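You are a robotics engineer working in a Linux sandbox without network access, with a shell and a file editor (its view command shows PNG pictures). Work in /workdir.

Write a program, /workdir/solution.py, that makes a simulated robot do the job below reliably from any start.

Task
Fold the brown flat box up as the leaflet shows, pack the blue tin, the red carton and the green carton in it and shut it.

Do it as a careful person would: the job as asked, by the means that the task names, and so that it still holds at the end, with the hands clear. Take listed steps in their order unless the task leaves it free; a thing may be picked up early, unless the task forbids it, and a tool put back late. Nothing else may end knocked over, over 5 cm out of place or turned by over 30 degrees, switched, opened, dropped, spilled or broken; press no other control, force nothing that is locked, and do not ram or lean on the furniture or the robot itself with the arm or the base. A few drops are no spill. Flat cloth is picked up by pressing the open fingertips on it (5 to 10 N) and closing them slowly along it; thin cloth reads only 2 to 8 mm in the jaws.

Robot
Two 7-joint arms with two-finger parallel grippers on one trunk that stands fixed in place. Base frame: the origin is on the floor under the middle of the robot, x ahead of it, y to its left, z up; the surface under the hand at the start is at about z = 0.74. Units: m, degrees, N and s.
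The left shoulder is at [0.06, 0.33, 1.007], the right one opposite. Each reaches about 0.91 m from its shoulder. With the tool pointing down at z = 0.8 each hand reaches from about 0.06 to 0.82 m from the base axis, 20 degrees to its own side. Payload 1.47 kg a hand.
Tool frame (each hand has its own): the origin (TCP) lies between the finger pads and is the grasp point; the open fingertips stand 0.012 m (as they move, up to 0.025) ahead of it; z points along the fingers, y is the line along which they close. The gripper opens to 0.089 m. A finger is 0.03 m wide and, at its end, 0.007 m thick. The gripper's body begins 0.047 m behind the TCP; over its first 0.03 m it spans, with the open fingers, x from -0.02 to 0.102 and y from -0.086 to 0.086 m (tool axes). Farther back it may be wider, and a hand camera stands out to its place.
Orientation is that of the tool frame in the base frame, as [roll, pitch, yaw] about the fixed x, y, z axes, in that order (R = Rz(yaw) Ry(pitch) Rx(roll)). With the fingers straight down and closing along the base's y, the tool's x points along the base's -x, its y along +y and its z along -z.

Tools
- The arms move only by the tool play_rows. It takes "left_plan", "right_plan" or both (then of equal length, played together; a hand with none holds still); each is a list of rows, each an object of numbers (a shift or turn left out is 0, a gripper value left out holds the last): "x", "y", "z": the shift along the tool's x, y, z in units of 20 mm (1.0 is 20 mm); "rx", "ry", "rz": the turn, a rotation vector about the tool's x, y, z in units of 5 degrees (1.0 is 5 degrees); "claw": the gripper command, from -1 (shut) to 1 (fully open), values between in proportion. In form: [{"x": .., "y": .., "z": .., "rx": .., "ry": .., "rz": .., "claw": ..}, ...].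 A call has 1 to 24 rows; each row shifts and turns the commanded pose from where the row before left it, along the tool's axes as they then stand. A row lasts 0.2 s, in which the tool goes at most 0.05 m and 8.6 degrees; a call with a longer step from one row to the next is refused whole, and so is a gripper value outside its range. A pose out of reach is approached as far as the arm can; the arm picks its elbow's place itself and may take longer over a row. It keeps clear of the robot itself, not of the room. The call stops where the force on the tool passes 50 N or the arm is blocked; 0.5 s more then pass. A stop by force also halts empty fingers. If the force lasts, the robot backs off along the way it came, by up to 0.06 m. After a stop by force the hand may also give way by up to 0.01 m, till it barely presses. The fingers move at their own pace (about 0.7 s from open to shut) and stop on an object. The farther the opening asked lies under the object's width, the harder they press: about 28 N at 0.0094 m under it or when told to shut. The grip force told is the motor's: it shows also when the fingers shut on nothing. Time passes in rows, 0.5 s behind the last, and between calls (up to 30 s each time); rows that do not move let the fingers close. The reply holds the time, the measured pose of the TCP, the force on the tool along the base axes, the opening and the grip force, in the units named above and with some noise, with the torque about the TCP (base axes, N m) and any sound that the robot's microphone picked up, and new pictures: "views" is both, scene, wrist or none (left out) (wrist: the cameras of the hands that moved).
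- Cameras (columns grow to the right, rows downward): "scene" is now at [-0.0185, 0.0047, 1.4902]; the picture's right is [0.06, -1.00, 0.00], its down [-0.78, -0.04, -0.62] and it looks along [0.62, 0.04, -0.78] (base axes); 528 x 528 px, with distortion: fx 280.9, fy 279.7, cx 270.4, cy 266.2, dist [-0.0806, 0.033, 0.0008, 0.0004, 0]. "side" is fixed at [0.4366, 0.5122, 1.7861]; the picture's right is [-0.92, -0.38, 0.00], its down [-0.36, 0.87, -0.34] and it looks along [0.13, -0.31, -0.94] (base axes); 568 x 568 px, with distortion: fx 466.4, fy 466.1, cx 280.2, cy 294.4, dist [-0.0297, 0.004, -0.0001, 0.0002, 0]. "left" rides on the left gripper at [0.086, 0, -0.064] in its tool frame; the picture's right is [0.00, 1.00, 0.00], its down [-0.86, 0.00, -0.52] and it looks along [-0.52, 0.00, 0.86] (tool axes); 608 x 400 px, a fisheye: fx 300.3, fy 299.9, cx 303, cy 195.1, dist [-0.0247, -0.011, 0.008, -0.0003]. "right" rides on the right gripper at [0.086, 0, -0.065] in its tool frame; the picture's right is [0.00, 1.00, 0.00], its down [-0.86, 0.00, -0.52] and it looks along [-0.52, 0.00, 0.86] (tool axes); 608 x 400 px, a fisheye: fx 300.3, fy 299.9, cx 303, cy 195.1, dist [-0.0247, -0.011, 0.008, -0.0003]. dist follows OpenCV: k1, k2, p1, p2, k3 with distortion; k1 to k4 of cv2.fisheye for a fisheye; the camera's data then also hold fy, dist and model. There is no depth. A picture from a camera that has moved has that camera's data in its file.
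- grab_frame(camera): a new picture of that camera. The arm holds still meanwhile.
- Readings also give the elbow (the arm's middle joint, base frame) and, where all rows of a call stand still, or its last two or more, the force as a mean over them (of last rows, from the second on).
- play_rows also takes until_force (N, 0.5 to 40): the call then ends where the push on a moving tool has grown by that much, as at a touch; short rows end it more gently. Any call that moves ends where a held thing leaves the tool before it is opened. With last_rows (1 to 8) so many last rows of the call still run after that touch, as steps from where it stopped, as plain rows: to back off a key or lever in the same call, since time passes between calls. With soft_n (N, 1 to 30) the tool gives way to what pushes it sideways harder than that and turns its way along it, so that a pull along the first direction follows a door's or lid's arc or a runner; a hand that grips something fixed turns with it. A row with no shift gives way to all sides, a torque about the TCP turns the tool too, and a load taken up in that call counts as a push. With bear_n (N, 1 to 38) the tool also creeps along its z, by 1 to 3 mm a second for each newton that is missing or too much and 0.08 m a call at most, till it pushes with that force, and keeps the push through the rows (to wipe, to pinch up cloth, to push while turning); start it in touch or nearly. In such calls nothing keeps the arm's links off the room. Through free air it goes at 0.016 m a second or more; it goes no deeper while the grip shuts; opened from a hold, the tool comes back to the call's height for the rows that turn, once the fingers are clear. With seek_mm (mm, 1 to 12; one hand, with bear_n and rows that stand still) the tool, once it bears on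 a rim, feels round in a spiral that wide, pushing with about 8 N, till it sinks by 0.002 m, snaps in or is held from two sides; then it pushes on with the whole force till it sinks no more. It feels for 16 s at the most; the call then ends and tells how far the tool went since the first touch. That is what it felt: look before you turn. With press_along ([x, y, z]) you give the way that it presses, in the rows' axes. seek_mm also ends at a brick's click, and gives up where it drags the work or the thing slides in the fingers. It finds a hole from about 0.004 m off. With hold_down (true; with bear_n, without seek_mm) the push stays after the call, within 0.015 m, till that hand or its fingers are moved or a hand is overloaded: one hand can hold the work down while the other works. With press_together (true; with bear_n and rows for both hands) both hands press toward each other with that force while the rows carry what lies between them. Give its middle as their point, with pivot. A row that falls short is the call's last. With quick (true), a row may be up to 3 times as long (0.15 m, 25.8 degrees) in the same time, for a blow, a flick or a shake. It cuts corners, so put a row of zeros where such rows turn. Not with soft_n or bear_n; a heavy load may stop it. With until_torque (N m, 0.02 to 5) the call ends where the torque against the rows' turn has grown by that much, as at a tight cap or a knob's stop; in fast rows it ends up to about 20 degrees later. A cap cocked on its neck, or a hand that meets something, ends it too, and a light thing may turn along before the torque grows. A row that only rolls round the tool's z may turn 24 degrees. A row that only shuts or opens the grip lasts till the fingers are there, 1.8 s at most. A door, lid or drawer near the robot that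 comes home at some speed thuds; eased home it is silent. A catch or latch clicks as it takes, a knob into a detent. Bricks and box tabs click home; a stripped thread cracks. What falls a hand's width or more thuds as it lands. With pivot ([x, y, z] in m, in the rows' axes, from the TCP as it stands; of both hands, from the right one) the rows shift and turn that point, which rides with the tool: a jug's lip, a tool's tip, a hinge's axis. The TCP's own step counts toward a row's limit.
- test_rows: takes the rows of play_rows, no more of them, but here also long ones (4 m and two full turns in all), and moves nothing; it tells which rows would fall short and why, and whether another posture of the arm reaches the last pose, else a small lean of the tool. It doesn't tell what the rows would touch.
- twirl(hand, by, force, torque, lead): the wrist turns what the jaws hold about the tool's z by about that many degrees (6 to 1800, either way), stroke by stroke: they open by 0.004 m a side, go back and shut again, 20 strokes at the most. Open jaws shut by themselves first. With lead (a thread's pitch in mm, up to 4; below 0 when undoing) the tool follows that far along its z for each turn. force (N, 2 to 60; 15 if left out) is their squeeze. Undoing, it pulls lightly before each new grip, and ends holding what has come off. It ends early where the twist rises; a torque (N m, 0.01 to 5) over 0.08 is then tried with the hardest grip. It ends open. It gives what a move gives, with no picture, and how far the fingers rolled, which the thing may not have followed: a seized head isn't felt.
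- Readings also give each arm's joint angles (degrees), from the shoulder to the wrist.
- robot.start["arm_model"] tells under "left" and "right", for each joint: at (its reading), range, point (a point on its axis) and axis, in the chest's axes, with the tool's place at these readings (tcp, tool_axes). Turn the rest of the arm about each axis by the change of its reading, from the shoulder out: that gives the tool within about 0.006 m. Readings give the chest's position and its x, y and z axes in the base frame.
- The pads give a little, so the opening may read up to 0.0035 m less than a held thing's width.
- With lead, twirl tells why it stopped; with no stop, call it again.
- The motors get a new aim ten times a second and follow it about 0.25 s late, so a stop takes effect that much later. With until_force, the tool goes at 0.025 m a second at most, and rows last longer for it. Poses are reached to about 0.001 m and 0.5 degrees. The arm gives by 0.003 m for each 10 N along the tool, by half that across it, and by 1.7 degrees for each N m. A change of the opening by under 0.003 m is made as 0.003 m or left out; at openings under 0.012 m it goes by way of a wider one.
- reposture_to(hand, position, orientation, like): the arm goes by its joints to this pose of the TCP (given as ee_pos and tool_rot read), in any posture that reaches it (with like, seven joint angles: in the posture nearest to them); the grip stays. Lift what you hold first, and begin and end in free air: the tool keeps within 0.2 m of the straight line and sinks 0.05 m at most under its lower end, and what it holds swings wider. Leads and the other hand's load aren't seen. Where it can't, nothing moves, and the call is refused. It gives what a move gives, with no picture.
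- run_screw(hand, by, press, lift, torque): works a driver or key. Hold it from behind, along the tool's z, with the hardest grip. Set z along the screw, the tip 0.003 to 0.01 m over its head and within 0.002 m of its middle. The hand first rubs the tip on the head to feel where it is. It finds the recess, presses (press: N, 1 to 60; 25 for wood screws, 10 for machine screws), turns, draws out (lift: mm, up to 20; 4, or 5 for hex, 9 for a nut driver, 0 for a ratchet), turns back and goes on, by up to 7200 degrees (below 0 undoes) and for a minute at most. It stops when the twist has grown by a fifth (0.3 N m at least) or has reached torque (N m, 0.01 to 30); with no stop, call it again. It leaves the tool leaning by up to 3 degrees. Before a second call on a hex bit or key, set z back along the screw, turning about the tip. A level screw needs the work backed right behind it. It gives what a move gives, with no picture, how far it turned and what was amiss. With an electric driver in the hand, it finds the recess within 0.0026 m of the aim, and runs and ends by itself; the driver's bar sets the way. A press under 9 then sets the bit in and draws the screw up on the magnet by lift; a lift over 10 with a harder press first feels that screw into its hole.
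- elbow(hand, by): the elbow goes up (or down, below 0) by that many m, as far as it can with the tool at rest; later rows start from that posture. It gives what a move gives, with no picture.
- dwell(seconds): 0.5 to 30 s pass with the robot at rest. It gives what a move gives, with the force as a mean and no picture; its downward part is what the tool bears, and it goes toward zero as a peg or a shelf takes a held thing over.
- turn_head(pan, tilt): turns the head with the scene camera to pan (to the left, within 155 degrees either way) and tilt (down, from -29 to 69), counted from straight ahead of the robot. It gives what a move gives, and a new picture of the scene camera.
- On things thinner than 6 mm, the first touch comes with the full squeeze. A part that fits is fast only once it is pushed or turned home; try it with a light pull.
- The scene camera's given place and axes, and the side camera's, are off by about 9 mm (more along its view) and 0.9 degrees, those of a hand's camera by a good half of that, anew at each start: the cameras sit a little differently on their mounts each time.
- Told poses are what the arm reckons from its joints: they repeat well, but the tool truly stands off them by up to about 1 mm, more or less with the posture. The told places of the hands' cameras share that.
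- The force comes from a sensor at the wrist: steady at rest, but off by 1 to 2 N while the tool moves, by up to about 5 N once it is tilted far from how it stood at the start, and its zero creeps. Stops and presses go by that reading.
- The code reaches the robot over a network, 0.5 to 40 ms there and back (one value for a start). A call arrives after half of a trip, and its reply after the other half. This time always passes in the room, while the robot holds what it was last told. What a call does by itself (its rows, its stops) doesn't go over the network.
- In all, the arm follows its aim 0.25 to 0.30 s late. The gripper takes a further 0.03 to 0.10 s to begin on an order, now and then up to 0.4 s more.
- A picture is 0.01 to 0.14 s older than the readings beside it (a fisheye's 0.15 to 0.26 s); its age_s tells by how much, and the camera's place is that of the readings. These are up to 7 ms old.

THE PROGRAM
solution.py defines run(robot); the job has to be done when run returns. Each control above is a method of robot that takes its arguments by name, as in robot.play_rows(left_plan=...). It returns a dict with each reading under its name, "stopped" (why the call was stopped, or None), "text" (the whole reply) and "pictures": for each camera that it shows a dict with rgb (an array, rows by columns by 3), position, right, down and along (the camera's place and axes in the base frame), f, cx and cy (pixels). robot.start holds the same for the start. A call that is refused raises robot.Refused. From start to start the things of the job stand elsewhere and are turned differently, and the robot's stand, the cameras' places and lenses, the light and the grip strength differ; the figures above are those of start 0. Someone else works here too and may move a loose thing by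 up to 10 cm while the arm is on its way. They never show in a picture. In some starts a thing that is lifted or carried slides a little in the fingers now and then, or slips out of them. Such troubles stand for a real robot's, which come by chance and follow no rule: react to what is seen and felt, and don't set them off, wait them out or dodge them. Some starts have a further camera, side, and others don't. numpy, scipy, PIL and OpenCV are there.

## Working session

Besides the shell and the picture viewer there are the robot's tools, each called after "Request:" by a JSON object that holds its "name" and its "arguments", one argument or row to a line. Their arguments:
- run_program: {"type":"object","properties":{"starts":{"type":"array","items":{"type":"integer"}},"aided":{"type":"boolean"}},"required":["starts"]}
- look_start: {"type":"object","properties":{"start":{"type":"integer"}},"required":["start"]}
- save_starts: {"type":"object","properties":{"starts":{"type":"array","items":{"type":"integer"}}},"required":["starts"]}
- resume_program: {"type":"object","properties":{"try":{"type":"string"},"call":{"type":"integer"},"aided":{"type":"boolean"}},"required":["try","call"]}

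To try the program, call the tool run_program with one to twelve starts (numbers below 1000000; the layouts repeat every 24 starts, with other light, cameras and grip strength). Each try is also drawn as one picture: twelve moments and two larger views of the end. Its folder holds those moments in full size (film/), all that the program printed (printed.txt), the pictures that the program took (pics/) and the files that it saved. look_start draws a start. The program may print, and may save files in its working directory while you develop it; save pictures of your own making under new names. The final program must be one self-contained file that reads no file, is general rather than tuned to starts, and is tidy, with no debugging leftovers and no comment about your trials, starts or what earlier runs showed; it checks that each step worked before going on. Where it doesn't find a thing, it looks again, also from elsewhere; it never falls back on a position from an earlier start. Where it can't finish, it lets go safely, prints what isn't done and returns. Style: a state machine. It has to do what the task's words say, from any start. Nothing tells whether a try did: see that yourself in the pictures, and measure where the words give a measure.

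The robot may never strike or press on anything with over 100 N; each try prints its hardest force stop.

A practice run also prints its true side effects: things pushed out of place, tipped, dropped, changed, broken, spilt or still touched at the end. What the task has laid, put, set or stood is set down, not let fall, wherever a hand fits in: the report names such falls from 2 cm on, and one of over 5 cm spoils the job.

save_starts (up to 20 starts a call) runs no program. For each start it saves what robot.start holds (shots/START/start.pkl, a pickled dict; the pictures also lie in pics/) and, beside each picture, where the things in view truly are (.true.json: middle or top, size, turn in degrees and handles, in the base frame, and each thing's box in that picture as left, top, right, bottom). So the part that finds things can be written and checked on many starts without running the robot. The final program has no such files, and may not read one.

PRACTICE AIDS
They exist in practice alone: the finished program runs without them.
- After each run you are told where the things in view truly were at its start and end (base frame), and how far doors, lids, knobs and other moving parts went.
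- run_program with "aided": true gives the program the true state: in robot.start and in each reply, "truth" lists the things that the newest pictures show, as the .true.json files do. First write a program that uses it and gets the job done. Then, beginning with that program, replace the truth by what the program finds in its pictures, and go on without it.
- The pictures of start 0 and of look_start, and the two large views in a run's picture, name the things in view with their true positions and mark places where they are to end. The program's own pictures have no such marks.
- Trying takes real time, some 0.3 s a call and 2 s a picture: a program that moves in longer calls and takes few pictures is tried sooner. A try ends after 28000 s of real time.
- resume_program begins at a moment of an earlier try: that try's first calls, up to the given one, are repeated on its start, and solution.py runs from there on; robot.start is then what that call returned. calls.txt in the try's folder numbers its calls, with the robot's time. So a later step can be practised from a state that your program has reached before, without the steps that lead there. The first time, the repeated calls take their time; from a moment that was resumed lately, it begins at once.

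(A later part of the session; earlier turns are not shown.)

View /tmp/v.png

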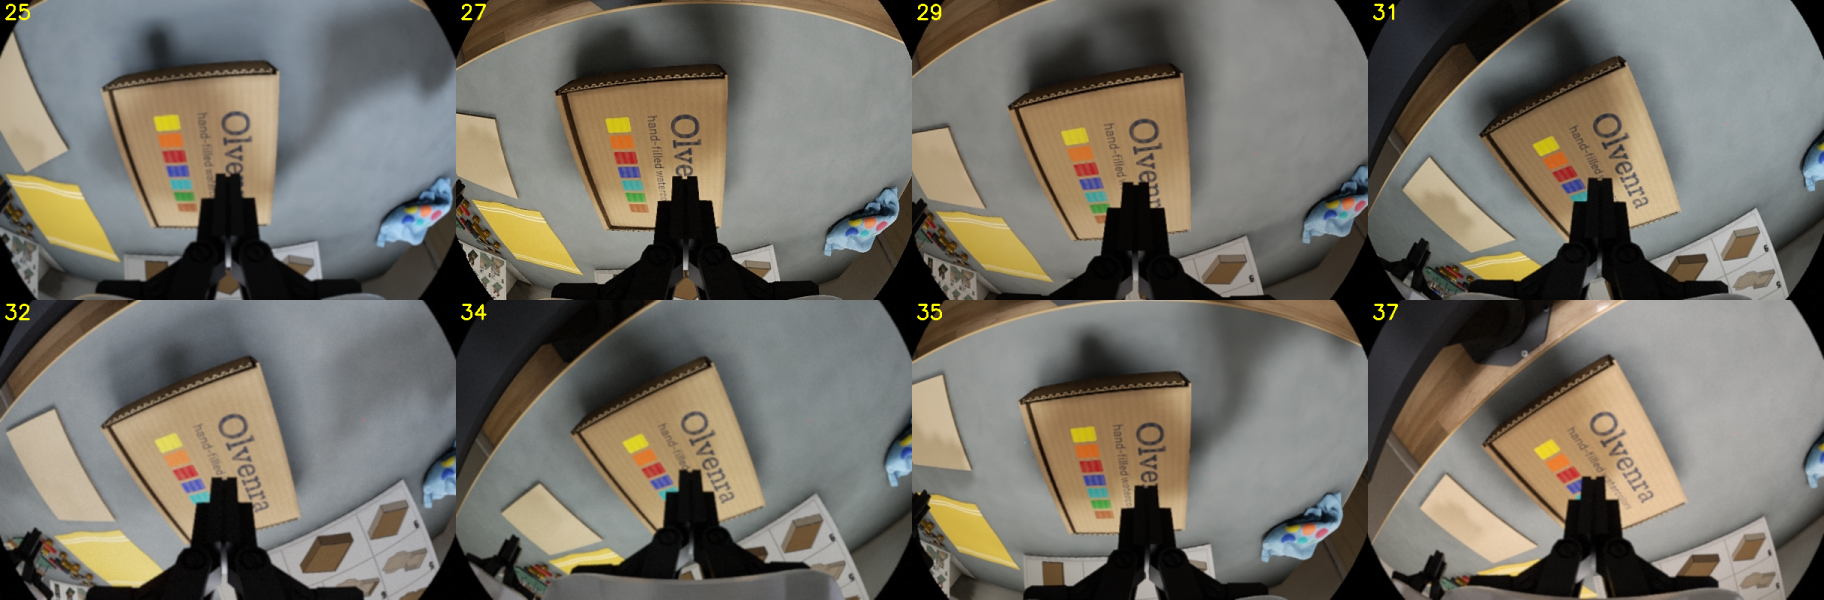

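View /workdir/runs/050_start27/film.png

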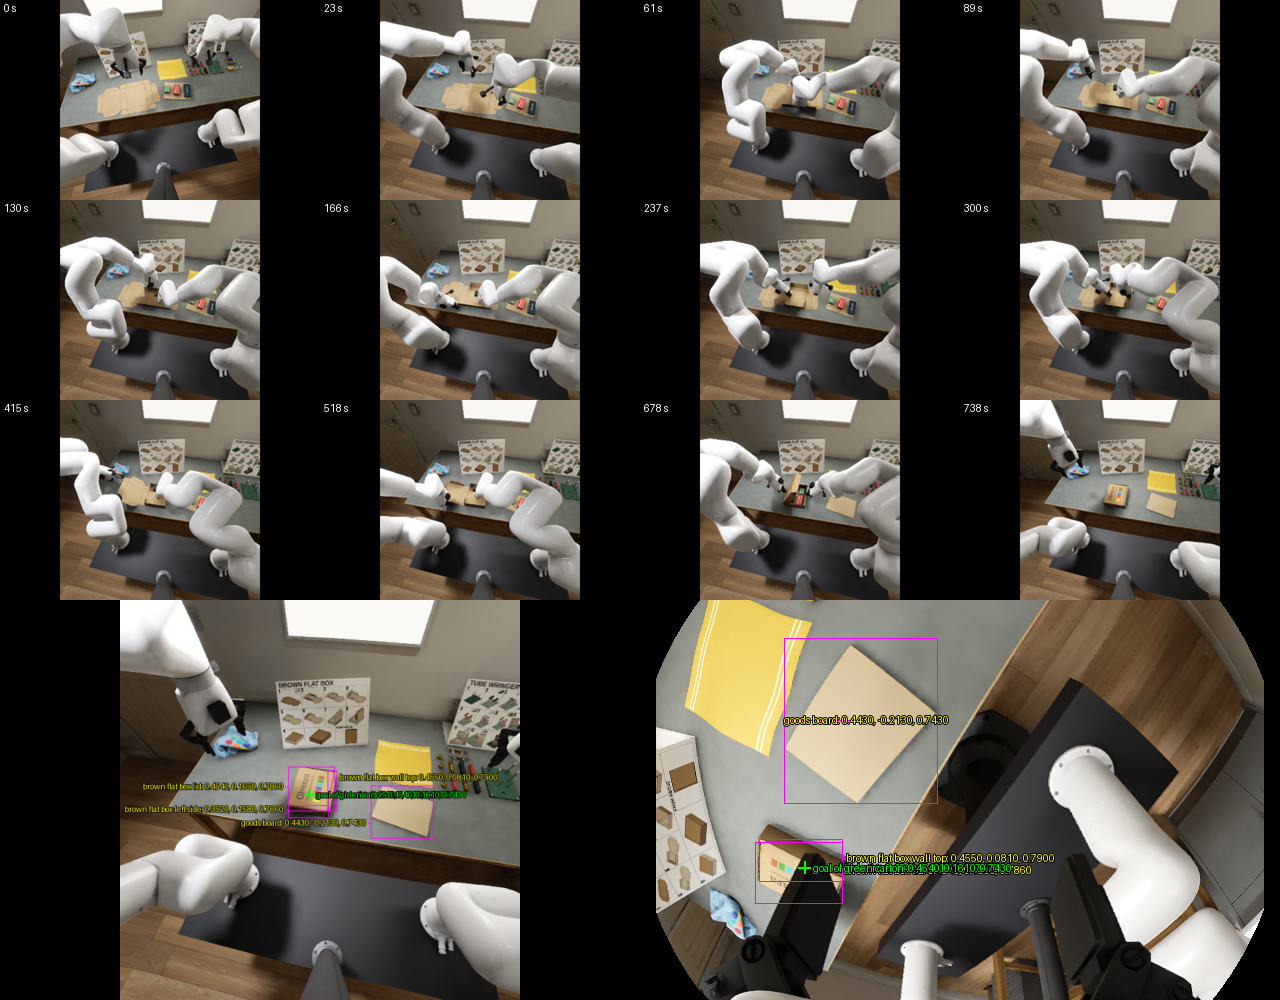

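```bash
cd /workdir && ls && wc -l src/*.py && cat B && cat src/a_base.py src/b_motion.py
```

```text
B
L
LL
dev
mont.py
pics
runs
shots
solution.py
src
start0
v
vis.py
  102 src/a_base.py
  215 src/b_motion.py
   91 src/c_box.py
  229 src/d_sight.py
  101 src/e_site.py
  641 src/f_job.py
   57 src/g_run.py
 1436 total
#!/usr/bin/env python3
"""./B final | ./B [until=N] [tries=N] [from=RUN:STEP] [x=extra.py]"""
import sys,glob,pickle,zlib,base64,os,subprocess
os.chdir('/workdir'); s=''.join(open(f).read() for f in sorted(glob.glob('src/?_*.py')))
o=dict(a.split('=') for a in sys.argv[1:] if '=' in a)
if 'final' not in sys.argv:
    s+=open('dev/debug.py').read()+f"UNTIL={o.get('until',99)}\nTRIES={o.get('tries','TRIES')}\n"
    if 'from' in o:
        r,i=o['from'].split(':'); st=pickle.loads(zlib.decompress(open(f'runs/{r}/states.pkl','rb').read()))[int(i)]
        s+=f"RESUME={base64.b64encode(zlib.compress(pickle.dumps(st)))!r}\n"; print('resume',r,'call',st['n'])
    if 'x' in o: s+=open(o['x']).read()
open('solution.py','w').write(s); subprocess.run('python3 -c "import solution"; date',shell=True)
"""Folds a flat mailer box, packs three goods in it and shuts it.

Lengths are in mm, angles in degrees and forces in N. Poses are 4 x 4 matrices.
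The box's own frame has its origin on the table under the middle of the floor
panel, y toward the lid and x toward the side that lies far from the robot.
"""
from contextlib import suppress
from itertools import product, zip_longest

import cv2
import numpy as np
from scipy.spatial.transform import Rotation

X, Y, Z = np.eye(3)


# ---------------------------------------------------------------- geometry

def sin(angle):
    return np.sin(np.radians(angle))


def cos(angle):
    return np.cos(np.radians(angle))


def wrap(angle):
    return (angle + 180) % 360 - 180


def heading(vector):
    return np.degrees(np.arctan2(vector[1], vector[0]))


def level(angle):
    """The level unit vector with that heading."""
    return np.array([cos(angle), sin(angle), 0.0 * angle])


def frame(axes=np.eye(3), origin=(0, 0, 0)):
    pose = np.eye(4)
    pose[:3, :3], pose[:3, 3] = axes, origin
    return pose


def shift(*vector):
    return frame(origin=np.ravel(vector))


def turn(axis, angle, about=(0, 0, 0)):
    axes = Rotation.from_rotvec(np.radians(angle) * np.asarray(axis, float)).as_matrix()
    return frame(axes, about - axes @ about)


def carry(pose, points):
    return np.asarray(points, float) @ pose[:3, :3].T + pose[:3, 3]


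def difference(start, end):
    """The shift and the rotation vector from one pose to another, in the first one's axes."""
    step = np.linalg.inv(start) @ end
    return step[:3, 3], np.degrees(Rotation.from_matrix(step[:3, :3]).as_rotvec())


def pointing(camera, lean=0, toward=0):
    """A hand that points down, its camera on one heading and its body leaning toward another."""
    down = frame(np.column_stack([level(camera), level(camera - 90), -Z]))
    return turn(level(toward + 90), lean) @ down


def lengthwise(yaw):
    """A hand that points down on a long thing, its camera at the end that is easier to reach."""
    return pointing(wrap(2 * (yaw - 25)) / 2 + 25)


def tip_ahead(opening):
    """How far the fingertips stand ahead of the TCP."""
    return np.sqrt(55 ** 2 - (opening / 2 - 9) ** 2) - 29.9


TIP = tip_ahead(0)
FINGER = 15           # half a finger's width
OPEN = 89
CAMERA = 86, 0, -64   # its place on the hand
WRIST = 247           # from the TCP back to the wrist
WRIST_OFFSET = 76     # and from there across to the forearm's end


def place(point, attitude, spot=(0, 0, TIP)):
    """The pose with that attitude which brings a spot of the hand to a point."""
    axes = attitude[:3, :3]
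    return frame(axes, np.asarray(point, float) - axes @ spot)


def foremost(attitude, direction):
    """The spot of the shut fingertips that meets first what lies in that direction."""
    across = np.clip(3 * np.asarray(direction) @ attitude[:3, :2], -1, 1)
    return (FINGER * across[0], 6.5 * across[1], TIP)


def aligned(x, z):
    return frame(np.column_stack([x, np.cross(z, x), z]))


# ------------------------------------------------------------------ motion

class Trouble(Exception):
    """A step did not go as it should."""


class LostHold(Trouble):
    """What was between the fingers has left them."""


def check(fact, trouble):
    if not fact:
        raise Trouble(trouble)


def coax(move, *arguments, **options):
    """Takes a move up again where card that springs about in the fingers has stopped it."""
    for _ in range(3):
        with suppress(Trouble):
            return move(*arguments, **options)


class Hand:
    """One arm: its readings, the pose that it was last sent to, and its moves."""

    def __init__(self, body, side):
        self.body, self.side = body, side
        self.outward = 1 if side == "left" else -1
        chest = np.array(body.reading["chest position"])
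        self.shoulder = 1000 * (chest + body.reading["arm_model"][side]["point"][0])
        self.aim = self.pose
        self.pressing = False
        self.drawn = np.zeros(3)      # how far the hand has drawn back while it presses

    def read(self, name):
        return self.body.reading[f"{self.side}_{name}"]

    @property
    def pose(self):
        axes = Rotation.from_euler("xyz", self.read("tool_rot"), degrees=True).as_matrix()
        return frame(axes, 1000 * np.array(self.read("ee_pos")))

    @property
    def force(self):
        return np.array(self.read("contact_force"))

    @property
    def opening(self):
        return 1000 * self.read("grip_width")

    @property
    def holds(self):
        return self.read("gripper_force") > 5 and self.opening > 1

    @property
    def height(self):
        """How far the fingertips are above the table."""
        return carry(self.pose, (0, 0, tip_ahead(self.opening)))[2] - TABLE

    def rows(self, path, step=45, spin=8.4, openings=()):
        """Rows through the poses. The jaws set out for each opening as its pose is reached."""
        rows, last = [], self.aim
        for goal, opening in zip_longest(path, openings):
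            move, twist = difference(last, goal)
            count = int(np.ceil(max(np.linalg.norm(move) / step, np.linalg.norm(twist) / spin, 1)))
            back = Rotation.from_rotvec(-np.radians(twist) / count).as_matrix()
            for _ in range(count):
                values = np.r_[move / count / 20, twist / count / 5]
                rows.append(dict(zip(("x", "y", "z", "rx", "ry", "rz"), values.tolist())))
                move = back @ move
            if opening is not None:
                rows[-1]["claw"] = float(np.clip(2 * opening / OPEN - 1, -1, 1))
            last = goal
        return rows

    def arrive(self, goal):
        """Makes sure that the hand is at its goal, as far as it doesn't give way to a load."""
        move, twist = difference(self.pose, goal)
        slack = np.linalg.norm(self.force)
        there = np.linalg.norm(move) < 8 + slack and np.linalg.norm(twist) < 3 + slack / 5
        self.aim = goal if there else self.pose
        check(there, f"the {self.side} hand fell short of a pose")

    def move(self, path, step=45, spin=8.4, openings=()):
        """Goes through the poses, by at most a step and a spin a row."""
        self.body.play({self: self.rows(path, step, spin, openings)})
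        self.arrive(path[-1])

    def feel(self, goal, force, step=3):
        """Goes toward a goal till it meets a force. True if it did."""
        if self.body.play({self: self.rows([goal], step)}, until_force=force):
            return True
        self.arrive(goal)
        return False

    def weigh(self, seconds=1):
        """The mean force on the hand while it rests for a while."""
        self.body.wait(seconds)
        return self.force

    def grip(self, opening):
        self.move([self.aim], openings=[opening])

    def press(self, force, drag=(0, 0, 0)):
        """Bears down on what the hand touches, and goes on doing so while the other one works.

        The load bends the arm outward, so the hand draws back till it drags only as asked.
        """
        self.drawn, draw = np.zeros(3), -0.15 * force * level(self.bearing(self.pose))
        for _ in range(4):
            self.drawn += draw
            path = [shift(part * draw) @ self.aim for part in (0.25, 0.5, 0.75, 1)]
            self.body.play({self: self.rows(path)}, bear_n=force, hold_down=True,
                           press_along=(-Z @ self.pose[:3, :3]).tolist())
            draw = 0.4 * (self.force + drag) * (1, 1, 0)
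            if np.linalg.norm(draw) < 1:
                break
        self.pressing = True

    def release(self):
        if self.pressing:
            self.aim = self.pose
            path = [shift(z * Z - self.drawn) @ self.aim for z in (18, 35)]
            self.body.play({self: self.rows(path, 6)})
            self.aim = self.pose

    def bearing(self, pose):
        """The heading of the wrist from the shoulder."""
        return heading(carry(pose, (0, 0, -WRIST)) - self.shoulder)

    def split(self, pose):
        """A pose's lean as a rotation vector, its camera's heading, and that from the arm's."""
        tilt = np.cross(-Z, pose[:3, 2])
        tilt *= np.arctan2(np.linalg.norm(tilt), -pose[2, 2]) / max(np.linalg.norm(tilt), 1e-9)
        camera = heading(Rotation.from_rotvec(-tilt).apply(pose[:3, 0]))
        return tilt, camera, wrap(camera - self.bearing(pose))

    def way(self, start, goal):
        """Poses from one to another that turn the wrist the way in which it doesn't wind up."""
        (tilt0, camera0, wrist0), (tilt1, camera1, wrist1) = self.split(start), self.split(goal)
        joint = self.read("joint angles")[6] * self.outward
        if abs(joint) > 100:
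            wrist0 = joint + wrap(wrist0 - joint)
        roll = wrist1 - wrist0 + wrap(camera1 - camera0 - wrist1 + wrist0)
        count = int(np.ceil(max(np.linalg.norm(goal[:3, 3] - start[:3, 3]) / 42, 1,
                                np.hypot(roll, np.degrees(np.linalg.norm(tilt1 - tilt0))) / 7.8)))
        path = []
        for part in np.arange(1, count + 1) / count:
            lean = Rotation.from_rotvec(tilt0 + part * (tilt1 - tilt0)).as_matrix()
            path.append(frame(lean @ pointing(camera0 + part * roll)[:3, :3],
                              start[:3, 3] + part * (goal[:3, 3] - start[:3, 3])))
        return path

    def travel(self, goal, height, opening=None):
        """Up to a height above the table, across, and down to the goal."""
        self.release()
        start, over = (shift(0, 0, max(0, TABLE + height - pose[2, 3])) @ pose
                       for pose in (self.aim, goal))
        self.move([start, *self.way(start, over), goal], openings=[None, opening])


class Body:
    """The robot: its two hands, its latest readings and what it has heard."""

    def __init__(self, robot):
        self.robot = robot
        self.reading = dict(robot.start)
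        self.hands = self.left, self.right = Hand(self, "left"), Hand(self, "right")
        self.clicks = 0

    def call(self, name, **arguments):
        try:
            reply = getattr(self.robot, name)(**arguments)
        except self.robot.Refused as refusal:
            raise Trouble(f"{name} was refused: {refusal}") from None
        self.reading.update(reply)
        self.clicks += sum(line.count("click") for line in reply["text"].splitlines()
                           if line.startswith("heard"))
        if reply["stopped"]:
            for hand in self.hands:
                hand.aim = hand.pose
        return reply

    def play(self, plans, **options):
        """Plays rows for one hand or both. True if the force that was waited for ended them."""
        count = max(map(len, plans.values()))
        for hand in plans:
            hand.pressing = False
        for first in range(0, count, 24):
            part = {f"{hand.side}_plan": (rows + [{}] * count)[first:min(first + 24, count)]
                    for hand, rows in plans.items()}
            stopped = self.call("play_rows", **part, **options)["stopped"]
            if stopped and "held thing" in stopped:
                raise LostHold(stopped)
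            if stopped:
                check("as was asked" in stopped, stopped)
                return True
        return False

    def together(self, goals, opening=None):
        """Takes both hands through free air to their goals at once."""
        self.play({hand: hand.rows(hand.way(hand.aim, goal), openings=[opening])
                   for hand, goal in goals.items()})
        for hand, goal in goals.items():
            hand.arrive(goal)

    def wait(self, seconds):
        self.call("dwell", seconds=seconds)

    def views(self, *cameras):
        self.wait(0.5)
        return [View(camera, self.call("grab_frame", camera=camera)["pictures"][camera])
                for camera in cameras]
```

```bash
cd /workdir && cat src/c_box.py src/d_sight.py src/e_site.py
```

```text
# ----------------------------------------------------------------- the box

TABLE = 740.0         # the height of its top
CARD = 3.0            # thickness
WALL = 48.0           # a wall's height, from hinge to edge
HINGE_X, HINGE_Y = 101.5, 81.6
EAR_Y, WING_X = 78.2, 97.2
TOP_Y, INNER_Y, INNER_END = -129.5, -136.4, -183.5
LID_Y, FLAP_Y, FLAP_END = 129.7, 282.7, 322.7
RIDGE_Y, RIDGE_Z = -82.5, 50.0      # the outer edge of the rolled front wall
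NEAR, FAR, FRONT, BACK = -1, 1, -1, 1
SIDE = {NEAR: "near", FAR: "far"}
END = {FRONT: "front", BACK: "back"}
GOODS = {             # length, width and height; place in the box
    "blue tin": ((124, 56, 19), (0, 41)),
    "red carton": ((96, 46, 20), (-36, -30)),
    "green carton": ((62, 42, 18), (53, -30)),
}


def mirrored(half):
    return half + [(-x, y) for x, y in half[::-1]]


def list_panels():
    """Each panel's parent, a point on its hinge, the hinge's axis and its outline when flat."""
    panels = {
        "floor": (None, (0, 0), X, mirrored([(HINGE_X, -HINGE_Y), (HINGE_X, HINGE_Y)])),
        "front wall": ("floor", (0, -HINGE_Y), -X, mirrored([(102, TOP_Y), (102, -HINGE_Y)])),
        "wall top": ("front wall", (0, TOP_Y), -X, mirrored([(97.5, INNER_Y), (97.5, TOP_Y)])),
        "inner wall": ("wall top", (0, INNER_Y), -X, mirrored(
            [(41, INNER_END), (42, INNER_END - 2), (73, INNER_END - 2), (74, INNER_END),
             (97, INNER_END), (97, INNER_Y)])),
        "back wall": ("floor", (0, HINGE_Y), X, mirrored([(101.5, HINGE_Y), (101.5, LID_Y)])),
        "lid": ("back wall", (0, LID_Y), X, mirrored([(WING_X, LID_Y), (WING_X, FLAP_Y)])),
        "flap": ("lid", (0, FLAP_Y), X, mirrored([(92, FLAP_Y), (81, FLAP_END)])),
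    }
    for s, side in SIDE.items():
        def sided(outline):
            return [(s * x, y) for x, y in outline][::s]
        rim = HINGE_X + WALL
        panels[f"{side} side"] = ("floor", (s * HINGE_X, 0), -s * Y, sided(
            [(HINGE_X, -EAR_Y), (rim, -EAR_Y), (rim, EAR_Y), (HINGE_X, EAR_Y)]))
        for e, reach in ((FRONT, 137), (BACK, 132)):
            ear = [(103.5, EAR_Y), (148, EAR_Y), (148, reach - 19), (138, reach), (103.5, reach)]
            panels[f"{side} {END[e]} ear"] = (f"{side} side", (0, e * EAR_Y), e * X,
                                              sided([(x, e * y) for x, y in ear][::e]))
        panels[f"{side} wing"] = ("lid", (s * WING_X, 0), -s * Y, sided(
            [(WING_X, 135), (108, 139), (119, 148), (129, 162), (137.2, 179), (137.2, 261),
             (WING_X, 275)]))
    return panels


PANELS = list_panels()


def folding(name, angles):
    """The pose that takes a panel from the flat blank to where these folds put it."""
    parent, point, axis, _ = PANELS[name]
    if parent is None:
        return np.eye(4)
    return folding(parent, angles) @ turn(axis, angles.get(name, 0), (*point, CARD / 2))


def standing(box):
    """The frame of a box: a dict of its x, y and yaw, and of its folds by their panels' names."""
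    return shift(box["x"], box["y"], TABLE) @ turn(Z, box["yaw"])


def list_rim():
    """Points along all panels' outlines: their panels, places and outlines' directions."""
    rim = []
    for number, (_, _, _, outline) in enumerate(PANELS.values()):
        corners = np.array([(*corner, CARD / 2) for corner in outline])
        for start, end in zip(corners, np.roll(corners, -1, axis=0)):
            length = np.linalg.norm(end - start)
            for part in np.linspace(0, 1, int(length / 7) + 1, endpoint=False):
                along = (end - start) / length
                rim.append((number, start + part * (end - start), along * (part > 0)))
    return [np.array(column) for column in zip(*rim)]


RIM_PANEL, RIM, RIM_ALONG = list_rim()


def folded(box, panels, points):
    """Where points of the flat blank, each on the panel with that number, are on a box."""
    poses = standing(box) @ np.array([folding(name, box) for name in PANELS])
    return np.einsum("nij,...nj->...ni", poses[panels, :3, :3], points) + poses[panels, :3, 3]


# ------------------------------------------------------------------- sight

ROUGH = {"x": 30, "y": 30, "yaw": 5}      # how far the head camera may be wrong about the box


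class View:
    """A picture, and the camera that took it."""

    def __init__(self, camera, picture):
        self.camera, self.lens = camera, picture
        self.pose = frame(np.column_stack([picture[axis] for axis in ("right", "down", "along")]),
                          1000 * np.array(picture["position"]))
        self.colour = cv2.GaussianBlur(picture["rgb"].astype(np.float32), (0, 0), 0.8)
        self.light = self.colour.mean(axis=2)
        brown = self.colour[..., 0] - self.colour[..., 2]
        self.warmth = brown / (3 * self.light + 15)
        self.tan = brown / (self.light + np.percentile(self.light, 70)) / 1.5     # alike in shade

    def project(self, points, mount):
        """The pixels of some points, with the camera shifted and turned on its mount."""
        pose = self.pose @ frame(Rotation.from_rotvec(np.radians(mount[3:])).as_matrix(), mount[:3])
        x, y, z = np.moveaxis(carry(np.linalg.inv(pose), points), -1, 0)
        lens, k = self.lens, self.lens["dist"]
        if lens["model"] == "fisheye":
            radius = np.hypot(x, y) + 1e-9
            angle = np.minimum(np.arctan2(radius, z), 1.5)
            scale = angle * np.polyval([*k[3::-1], 1], angle ** 2) / radius
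            u, v = x * scale, y * scale
        else:
            a, b = np.clip([x, y] / np.maximum(z, 1), -2, 2)
            square = a * a + b * b
            scale = np.polyval([k[4], k[1], k[0], 1], square)
            u = a * scale + 2 * k[2] * a * b + k[3] * (square + 2 * a * a)
            v = b * scale + 2 * k[3] * a * b + k[2] * (square + 2 * b * b)
        return np.stack([lens["cx"] + lens["f"] * u, lens["cy"] + lens["fy"] * v], axis=-1)


def sample(image, pixels):
    """An image's values at a grid of pixels; zero outside it."""
    return cv2.remap(image, pixels.astype(np.float32), None, cv2.INTER_LINEAR)


class Sight:
    """Finds the box in pictures by the edges of its card against things of a cooler colour."""

    def __init__(self):
        self.mounts = {camera: np.zeros(6) for camera in ("left", "right", "scene")}

    def silhouette(self, view, box):
        """The rim's points that are seen against the background, their pixels and normals."""
        layers = RIM + np.array([-1, 0, 1])[:, None, None] * Z * CARD / 2
        pixels = view.project(folded(box, RIM_PANEL, np.r_[layers, [RIM + RIM_ALONG]]),
                              self.mounts[view.camera])
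        covered = np.zeros(view.light.shape, np.uint8)
        for number in range(len(PANELS)):
            for outline in pixels[:3, RIM_PANEL == number]:
                cv2.fillPoly(covered, [np.int32(16 * outline)], 1, shift=4)
        along = pixels[3] - pixels[1]
        length = np.linalg.norm(along, axis=1, keepdims=True)
        size = np.array(covered.shape[::-1])
        found = []
        for side in (-1, 1):
            normal = side * along[:, ::-1] * (1, -1) / np.maximum(length, 1e-6)
            outer = np.argmax((pixels[:3] * normal).sum(axis=2), axis=0), np.arange(len(RIM))
            edge = pixels[outer]
            beside = sample(covered, edge[:, None] + normal[:, None] * np.c_[[2.5, 5, 8]])
            keep = ((length[:, 0] > 0.1) & ~beside.any(axis=1)
                    & (edge > 8).all(axis=1) & (edge < size - 8).all(axis=1))
            found.append((RIM_PANEL[keep], layers[outer][keep], edge[keep], normal[keep]))
        return [np.concatenate(column) for column in zip(*found)]

    def match(self, view, box, reach):
        """The edges in the picture that lie within some pixels of the box's silhouette.

        Also gives the panels of all the silhouette's points that nothing black hides.
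        """
        panels, points, pixels, normals = self.silhouette(view, box)
        offsets = np.arange(-reach - 3, reach + 3.1, 0.5)
        line = pixels[:, None] + normals[:, None] * offsets[:, None]
        if not len(line):
            return panels, points, pixels, normals, panels
        tan, light = sample(view.tan, line), sample(view.light, line)
        middle = offsets[4:-4]
        lit = np.minimum(light[:, :-8], light[:, 8:]) > 0.4 * np.percentile(light[:, 0], 60)
        drop = (tan[:, 1:-7] - tan[:, 7:-1]) * lit
        best = np.argmax((drop * np.exp(-0.5 * (middle / reach) ** 2))[:, 1:-1], axis=1) + 1
        before, peak, after = (drop[np.arange(len(best)), best + step] for step in (-1, 0, 1))
        offset = middle[best] + (before - after) / np.minimum(before - 2 * peak + after, -1e-6) / 4
        keep = (peak > 0.025) & (peak >= before) & (peak >= after) & (np.minimum(before, after) > 0)
        return (panels[keep], points[keep], (pixels + normals * offset[:, None])[keep],
                normals[keep], panels[lit[:, len(middle) // 2]])

    def misses(self, view, box, matched):
        """By how many pixels the silhouette passes the edges that were matched to it."""
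        panels, points, pixels, normals, _ = matched
        seen = view.project(folded(box, panels, points), self.mounts[view.camera])
        return ((seen - pixels) * normals).sum(axis=1)

    def solve(self, views, matches, box, guess, doubts, scale, cameras=()):
        """Adjusts the doubted figures of the box, and some cameras' mounts, to matched edges."""
        names = list(doubts)
        expected = np.r_[[guess[name] for name in names], np.zeros(6 * len(cameras))]
        spread = np.r_[list(doubts.values()), np.tile([6, 6, 6, 0.6, 0.6, 0.6], len(cameras))]

        def misses(values):
            box.update(zip(names, values))
            self.mounts.update(zip(cameras, values[len(names):].reshape(-1, 6)))
            return np.concatenate([self.misses(view, box, matched)
                                   for view, matched in zip(views, matches)])

        values = np.concatenate([[box[name] for name in names], *map(self.mounts.get, cameras)])
        start = misses(values)
        slope = np.column_stack([misses(values + step) - start
                                 for step in 0.01 * np.diag(spread)]) / 0.01
        step, rest = np.zeros(len(values)), (expected - values) / spread
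        for width in (4 * scale, 2 * scale, scale, scale):
            weighted = slope.T / (1 + ((start + slope @ step) / width) ** 2) / (1 + scale) ** 2
            stiffness = weighted @ slope + np.eye(len(values))
            step = np.linalg.solve(stiffness, rest - weighted @ start)
        misses(values + step * spread)

    def fit(self, views, guess, doubts, reaches=(24, 16, 10, 6, 4, 3)):
        """The box, near a guess, that suits the pictures best."""
        box = dict(guess)
        for reach in reaches:
            matches = [self.match(view, box, reach) for view in views]
            self.solve(views, matches, box, guess, doubts, reach / 5)
        return box

    def locate(self, views, guess, doubts):
        """As fit, but each fold that is in much doubt is first tried over its whole range."""
        def merit(box):
            hits, share = self.support(views, box, reach=6)
            return hits - 0.5 * (hits / share - hits) if hits else -np.inf

        box = self.fit(views, guess, {name: doubts[name] for name in ("x", "y", "yaw")})
        for name in [name for name in doubts if name in PANELS and doubts[name] > 10]:
            angles = np.arange(0, min(guess[name] + 3 * doubts[name], 130), 5.0)
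            box = max((dict(box, **{name: angle}) for angle in angles), key=merit)
        return self.fit(views, box, doubts, (16, 10, 6, 4, 3))

    def support(self, views, box, names=PANELS, reach=3):
        """How many points of these panels' silhouettes lie on edges, and what share that is."""
        numbers = [list(PANELS).index(name) for name in names]
        hits = total = 0
        for view in views:
            matched = self.match(view, box, reach)
            close = abs(self.misses(view, box, matched)) < 0.7 * reach
            hits += np.isin(matched[0][close], numbers).sum()
            total += np.isin(matched[4], numbers).sum()
        return hits, hits / max(total, 1)

    def calibrate(self, views, guess):
        """Finds how the cameras sit on their mounts, from several views of the flat blank."""
        cameras = sorted({view.camera for view in views})
        matches = [self.match(view, self.fit([view], guess, ROUGH, (36, 24, 16, 10, 6)), 5)
                   for view in views]
        box = dict(guess)
        for reach in (6, 4, 3):
            self.solve(views, matches, box, guess, ROUGH, reach / 5, cameras)
            matches = [self.match(view, box, reach) for view in views]
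        return box

    def from_above(self, view, image, height, middle, size, pitch):
        """An image laid out on a square of a level plane, and the places of its pixels."""
        steps = np.arange(-size / 2, size / 2, pitch)
        places = np.dstack(np.meshgrid(middle[0] + steps, middle[1] + steps, height, indexing="ij"))
        return sample(image, view.project(places, self.mounts[view.camera])), places

    def search(self, view, box, yaws, radius):
        """The box, looked for as far around as that: by its shape in warm colours, then by edges."""
        pitch, half = 6, 65
        middle = np.array([box["x"], box["y"]])
        warmth, places = self.from_above(view, cv2.blur(view.warmth, (3, 3)), TABLE, middle,
                                         2 * (radius + half * pitch), pitch)
        table = np.percentile(warmth[np.linalg.norm(places[..., :2] - (550, 100), axis=2) < 350], 25)
        card = np.float32((warmth > table + 0.022) & (warmth < table + 0.2))
        eye, found = view.pose[:3, 3], []
        for yaw in yaws:
            rays = folded(dict(box, yaw=yaw), RIM_PANEL, RIM) - eye
            cast = (eye + rays * (TABLE - eye[2]) / rays[:, 2:])[:, :2] - middle
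            shape = np.zeros((2 * half + 1,) * 2, np.float32)
            for number in range(len(PANELS)):
                outline = cast[RIM_PANEL == number, ::-1] / pitch + half
                cv2.fillPoly(shape, [np.int32(16 * outline)], 1, shift=4)
            ring = cv2.dilate(shape, np.ones((9, 9))) - shape
            scores = cv2.matchTemplate(card, shape / shape.sum() - ring / ring.sum(), cv2.TM_CCORR)
            _, score, _, (column, row) = cv2.minMaxLoc(scores)
            x, y, _ = places[row + half, column + half]
            found.append((score, dict(box, x=x, y=y, yaw=yaw)))
        found.sort(key=lambda candidate: -candidate[0])
        boxes = [self.fit([view], guess, ROUGH, (8, 5, 3)) for _, guess in found[:10]]
        return max(boxes, key=lambda box: self.support([view], box)[0])

    def find_goods(self, view, name, near, radius, flat=True):
        """The middle and the heading of one of the goods, by its colour and its size, or None.

        One that needn't lie flat has to be seen from straight above.
        """
        (length, width, height), _ = GOODS[name]
        red, green, blue = np.moveaxis(np.log(view.colour + 4), -1, 0)
        tint = {"red carton": red - np.maximum(green, blue) - 0.2,
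                "green carton": green - np.maximum(red, blue),
                "blue tin": blue - red + 0.25}[name]
        pitch = radius / 200
        layers = [self.from_above(view, tint, TABLE + 4 + z, near, 2 * radius, pitch)
                  for z in ((0, height) if flat else (28, 28))]
        lettering = np.ones((int(4 / pitch) * 2 + 1,) * 2)
        solid = np.minimum(*[cv2.morphologyEx(layer, cv2.MORPH_CLOSE, lettering)
                             for layer, _ in layers])
        places, found = np.float32(layers[0][1][..., :2]), []
        for least in np.arange(0.04, 0.8, 0.025):
            for outline in cv2.findContours(np.uint8(solid > least), cv2.RETR_LIST,
                                            cv2.CHAIN_APPROX_SIMPLE)[0]:
                points = places[outline[:, 0, 1], outline[:, 0, 0]]
                middle, sides, angle = cv2.minAreaRect(points)
                misfit = np.array([max(sides) / length, min(sides) / width,
                                   cv2.contourArea(points, True) / (np.prod(sides) + 1)]) - 1
                if (abs(misfit) < (0.22 if flat else (0.45, 0.7, 0.25))).all():
                    found.append((1 / (0.05 + np.linalg.norm(misfit)), np.array(middle),
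                                  angle + 90 * (sides[0] < sides[1])))
        if not found:
            return None
        merits, middles, angles = map(np.array, zip(*found))
        alike = np.linalg.norm(middles[:, None] - middles, axis=2) < 10
        weights = alike[np.argmax(alike @ merits)] * merits ** 2
        return weights @ middles / weights.sum(), heading(level(2 * angles)[:2] @ weights) / 2


# ------------------------------------------------------- room on the table

def patch(*rectangles):
    """Points 20 mm apart at most that fill some rectangles (x from, x to, y from, y to)."""
    return [(x, y, 0) for x0, x1, y0, y1 in rectangles
            for x in np.linspace(x0, x1, (x1 - x0) // 20 + 2)
            for y in np.linspace(y0, y1, (y1 - y0) // 20 + 2)]


def stances(*hands):
    """Poses of a hand, each from its fingertips' place, its lean and that lean's heading."""
    return np.array([place(point, pointing(0, lean, toward)) for point, lean, toward in hands])


# What a stage of the work needs: some distance from the robot, free room for the card and the
# hands, the table under some points, and the most cramped and stretched poses of each arm in reach.
FOLDING = {
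    "nearest": 340,
    "free": patch((-135, 140, 130, 325), (-150, 175, -140, 200), (175, 190, -100, 100),
                  (-100, 100, -185, -140), (-15, 70, -225, -185)),
    "borne": [(-70, -80, 0), (-60, 80, 0), (0, -195, 0)],
    "left": stances(((-134, 116, 20), 38, 98), ((-55, -76, 56), 25, 90), ((165, -25, 70), 0, 0),
                    ((140, 116, 60), 16, 72)),
    "right": stances(((-30, -170, 90), 50, -90), ((-30, -130, 20), 30, 90), ((140, -116, 60), 16, -72)),
}
LIDDING = {
    "nearest": 404,
    "free": patch((-135, 140, -115, 325), (-20, 20, 325, 470)),
    "borne": [(-110, -85, 0), (-110, 85, 0), (-10, 330, 0)],
    "left": stances(((-125, 220, 120), 35, 100), ((-130, 205, 35), 0, 0), ((125, 240, 150), 30, 80)),
    "right": stances(((0, -90, 48), 35, -90), ((0, 39, 100), 0, 0), ((53, -28, 100), 0, 0)),
}
REACH = {"left": (185, 605), "right": (290, 615)}     # from the shoulder to the forearm's end


def laid(sites, points):
    """Where points in the box's frame are with the box at each site (rows of x, y and yaw)."""
    (x, y, yaw), (u, v, w) = sites.T[..., None], np.transpose(points)
    return np.dstack(np.broadcast_arrays(x + u * cos(yaw) - v * sin(yaw),
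                                         y + u * sin(yaw) + v * cos(yaw), TABLE + w))


class Room:
    """What lies and stands round the blank, from the head camera's picture of the table."""

    PITCH = 4

    def __init__(self, sight, view, box, shoulders):
        self.shoulders = shoulders
        self.goods = {name: sight.find_goods(view, name, (450, -50), 400) for name in GOODS}
        self.homes = dict(self.goods)
        tones, places = sight.from_above(view, np.dstack([np.log(view.light + 10), 4 * view.warmth]),
                                         TABLE, (500, 100), 1600, self.PITCH)
        self.corner = places[0, 0, :2]
        edges = np.linalg.norm(np.dstack(np.gradient(tones, axis=(0, 1))), axis=2) > 0.068

        blank, rim = np.zeros(edges.shape, np.uint8), self.cells(folded(box, RIM_PANEL, RIM))
        for number in range(len(PANELS)):
            cv2.fillPoly(blank, [rim[RIM_PANEL == number, ::-1]], 1)
        seen, eye = cv2.dilate(blank, np.ones((7, 7))) == 0, view.pose[:3, 3]
        for shoulder in shoulders.values():
            hidden = eye + (shoulder - eye) * (TABLE - eye[2]) / (shoulder[2] - eye[2])
            seen &= np.linalg.norm(places - hidden, axis=2) > 230

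        ahead = seen & (abs(places[..., 1]) < 350)
        lines = (cv2.dilate(np.uint8(edges), np.ones((3, 1))) & ahead).sum(axis=1)
        x = places[:, 0, 0]
        rims = x[(x < box["x"] - 60) & (lines > 0.85 * ahead.sum(axis=1))]
        self.brink = max(rims - 2 * self.PITCH, default=box["x"] - 150)
        edges &= seen & (places[..., 0] > self.brink + 4 * self.PITCH)
        self.clearance = self.PITCH * cv2.distanceTransform(np.uint8(~edges), cv2.DIST_L2, 5)

    def cells(self, points):
        return np.int32(np.round((points[..., :2] - self.corner) / self.PITCH))

    def crowding(self, sites, points, margin):
        """How badly, at each site, these points come within a margin of other things."""
        rows, columns = np.moveaxis(self.cells(laid(sites, points)), -1, 0)
        short = np.clip(1 - self.clearance[rows, columns] / margin, 0, 1) ** 2
        return 30 * short.max(axis=1) + short.sum(axis=1)

    def site(self, box, needs):
        """The best place for the box that it can be slid to from where it is."""
        here = np.array([box["x"], box["y"], box["yaw"]])
        sites = np.mgrid[needs["nearest"]:620:8, 0:320:10, -30:31:3].reshape(3, -1).T
        cost = abs(sites - here) @ (0.004, 0.004, 0.02)
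        cost += (np.clip(self.brink - laid(sites, needs["borne"])[..., 0], 0, None) ** 2).sum(1) / 25
        for side, (least, most) in REACH.items():
            wrists = [laid(sites, needs[side][:, :3] @ (0, 0, back - WRIST, 1)) for back in (0, 1)]
            arm = wrists[0] - self.shoulders[side]
            along = (arm * (wrists[1] - wrists[0])).sum(axis=2)
            reach = np.hypot(along, np.sqrt((arm ** 2).sum(axis=2) - along ** 2) - WRIST_OFFSET)
            cost += ((reach - np.clip(reach, least, most)) ** 2).sum(axis=1) / 100
        sites, cost = sites[cost < cost.min() + 60], cost[cost < cost.min() + 60]
        cost += self.crowding(sites, needs["free"], 28)
        card = carry(np.linalg.inv(standing(box)), folded(box, RIM_PANEL, RIM))[::4]
        for part in (0.25, 0.5, 0.75):
            cost += self.crowding(here + part * (sites - here), card, 8) / 3
        return dict(zip(("x", "y", "yaw"), map(float, sites[np.argmin(cost)])))
```

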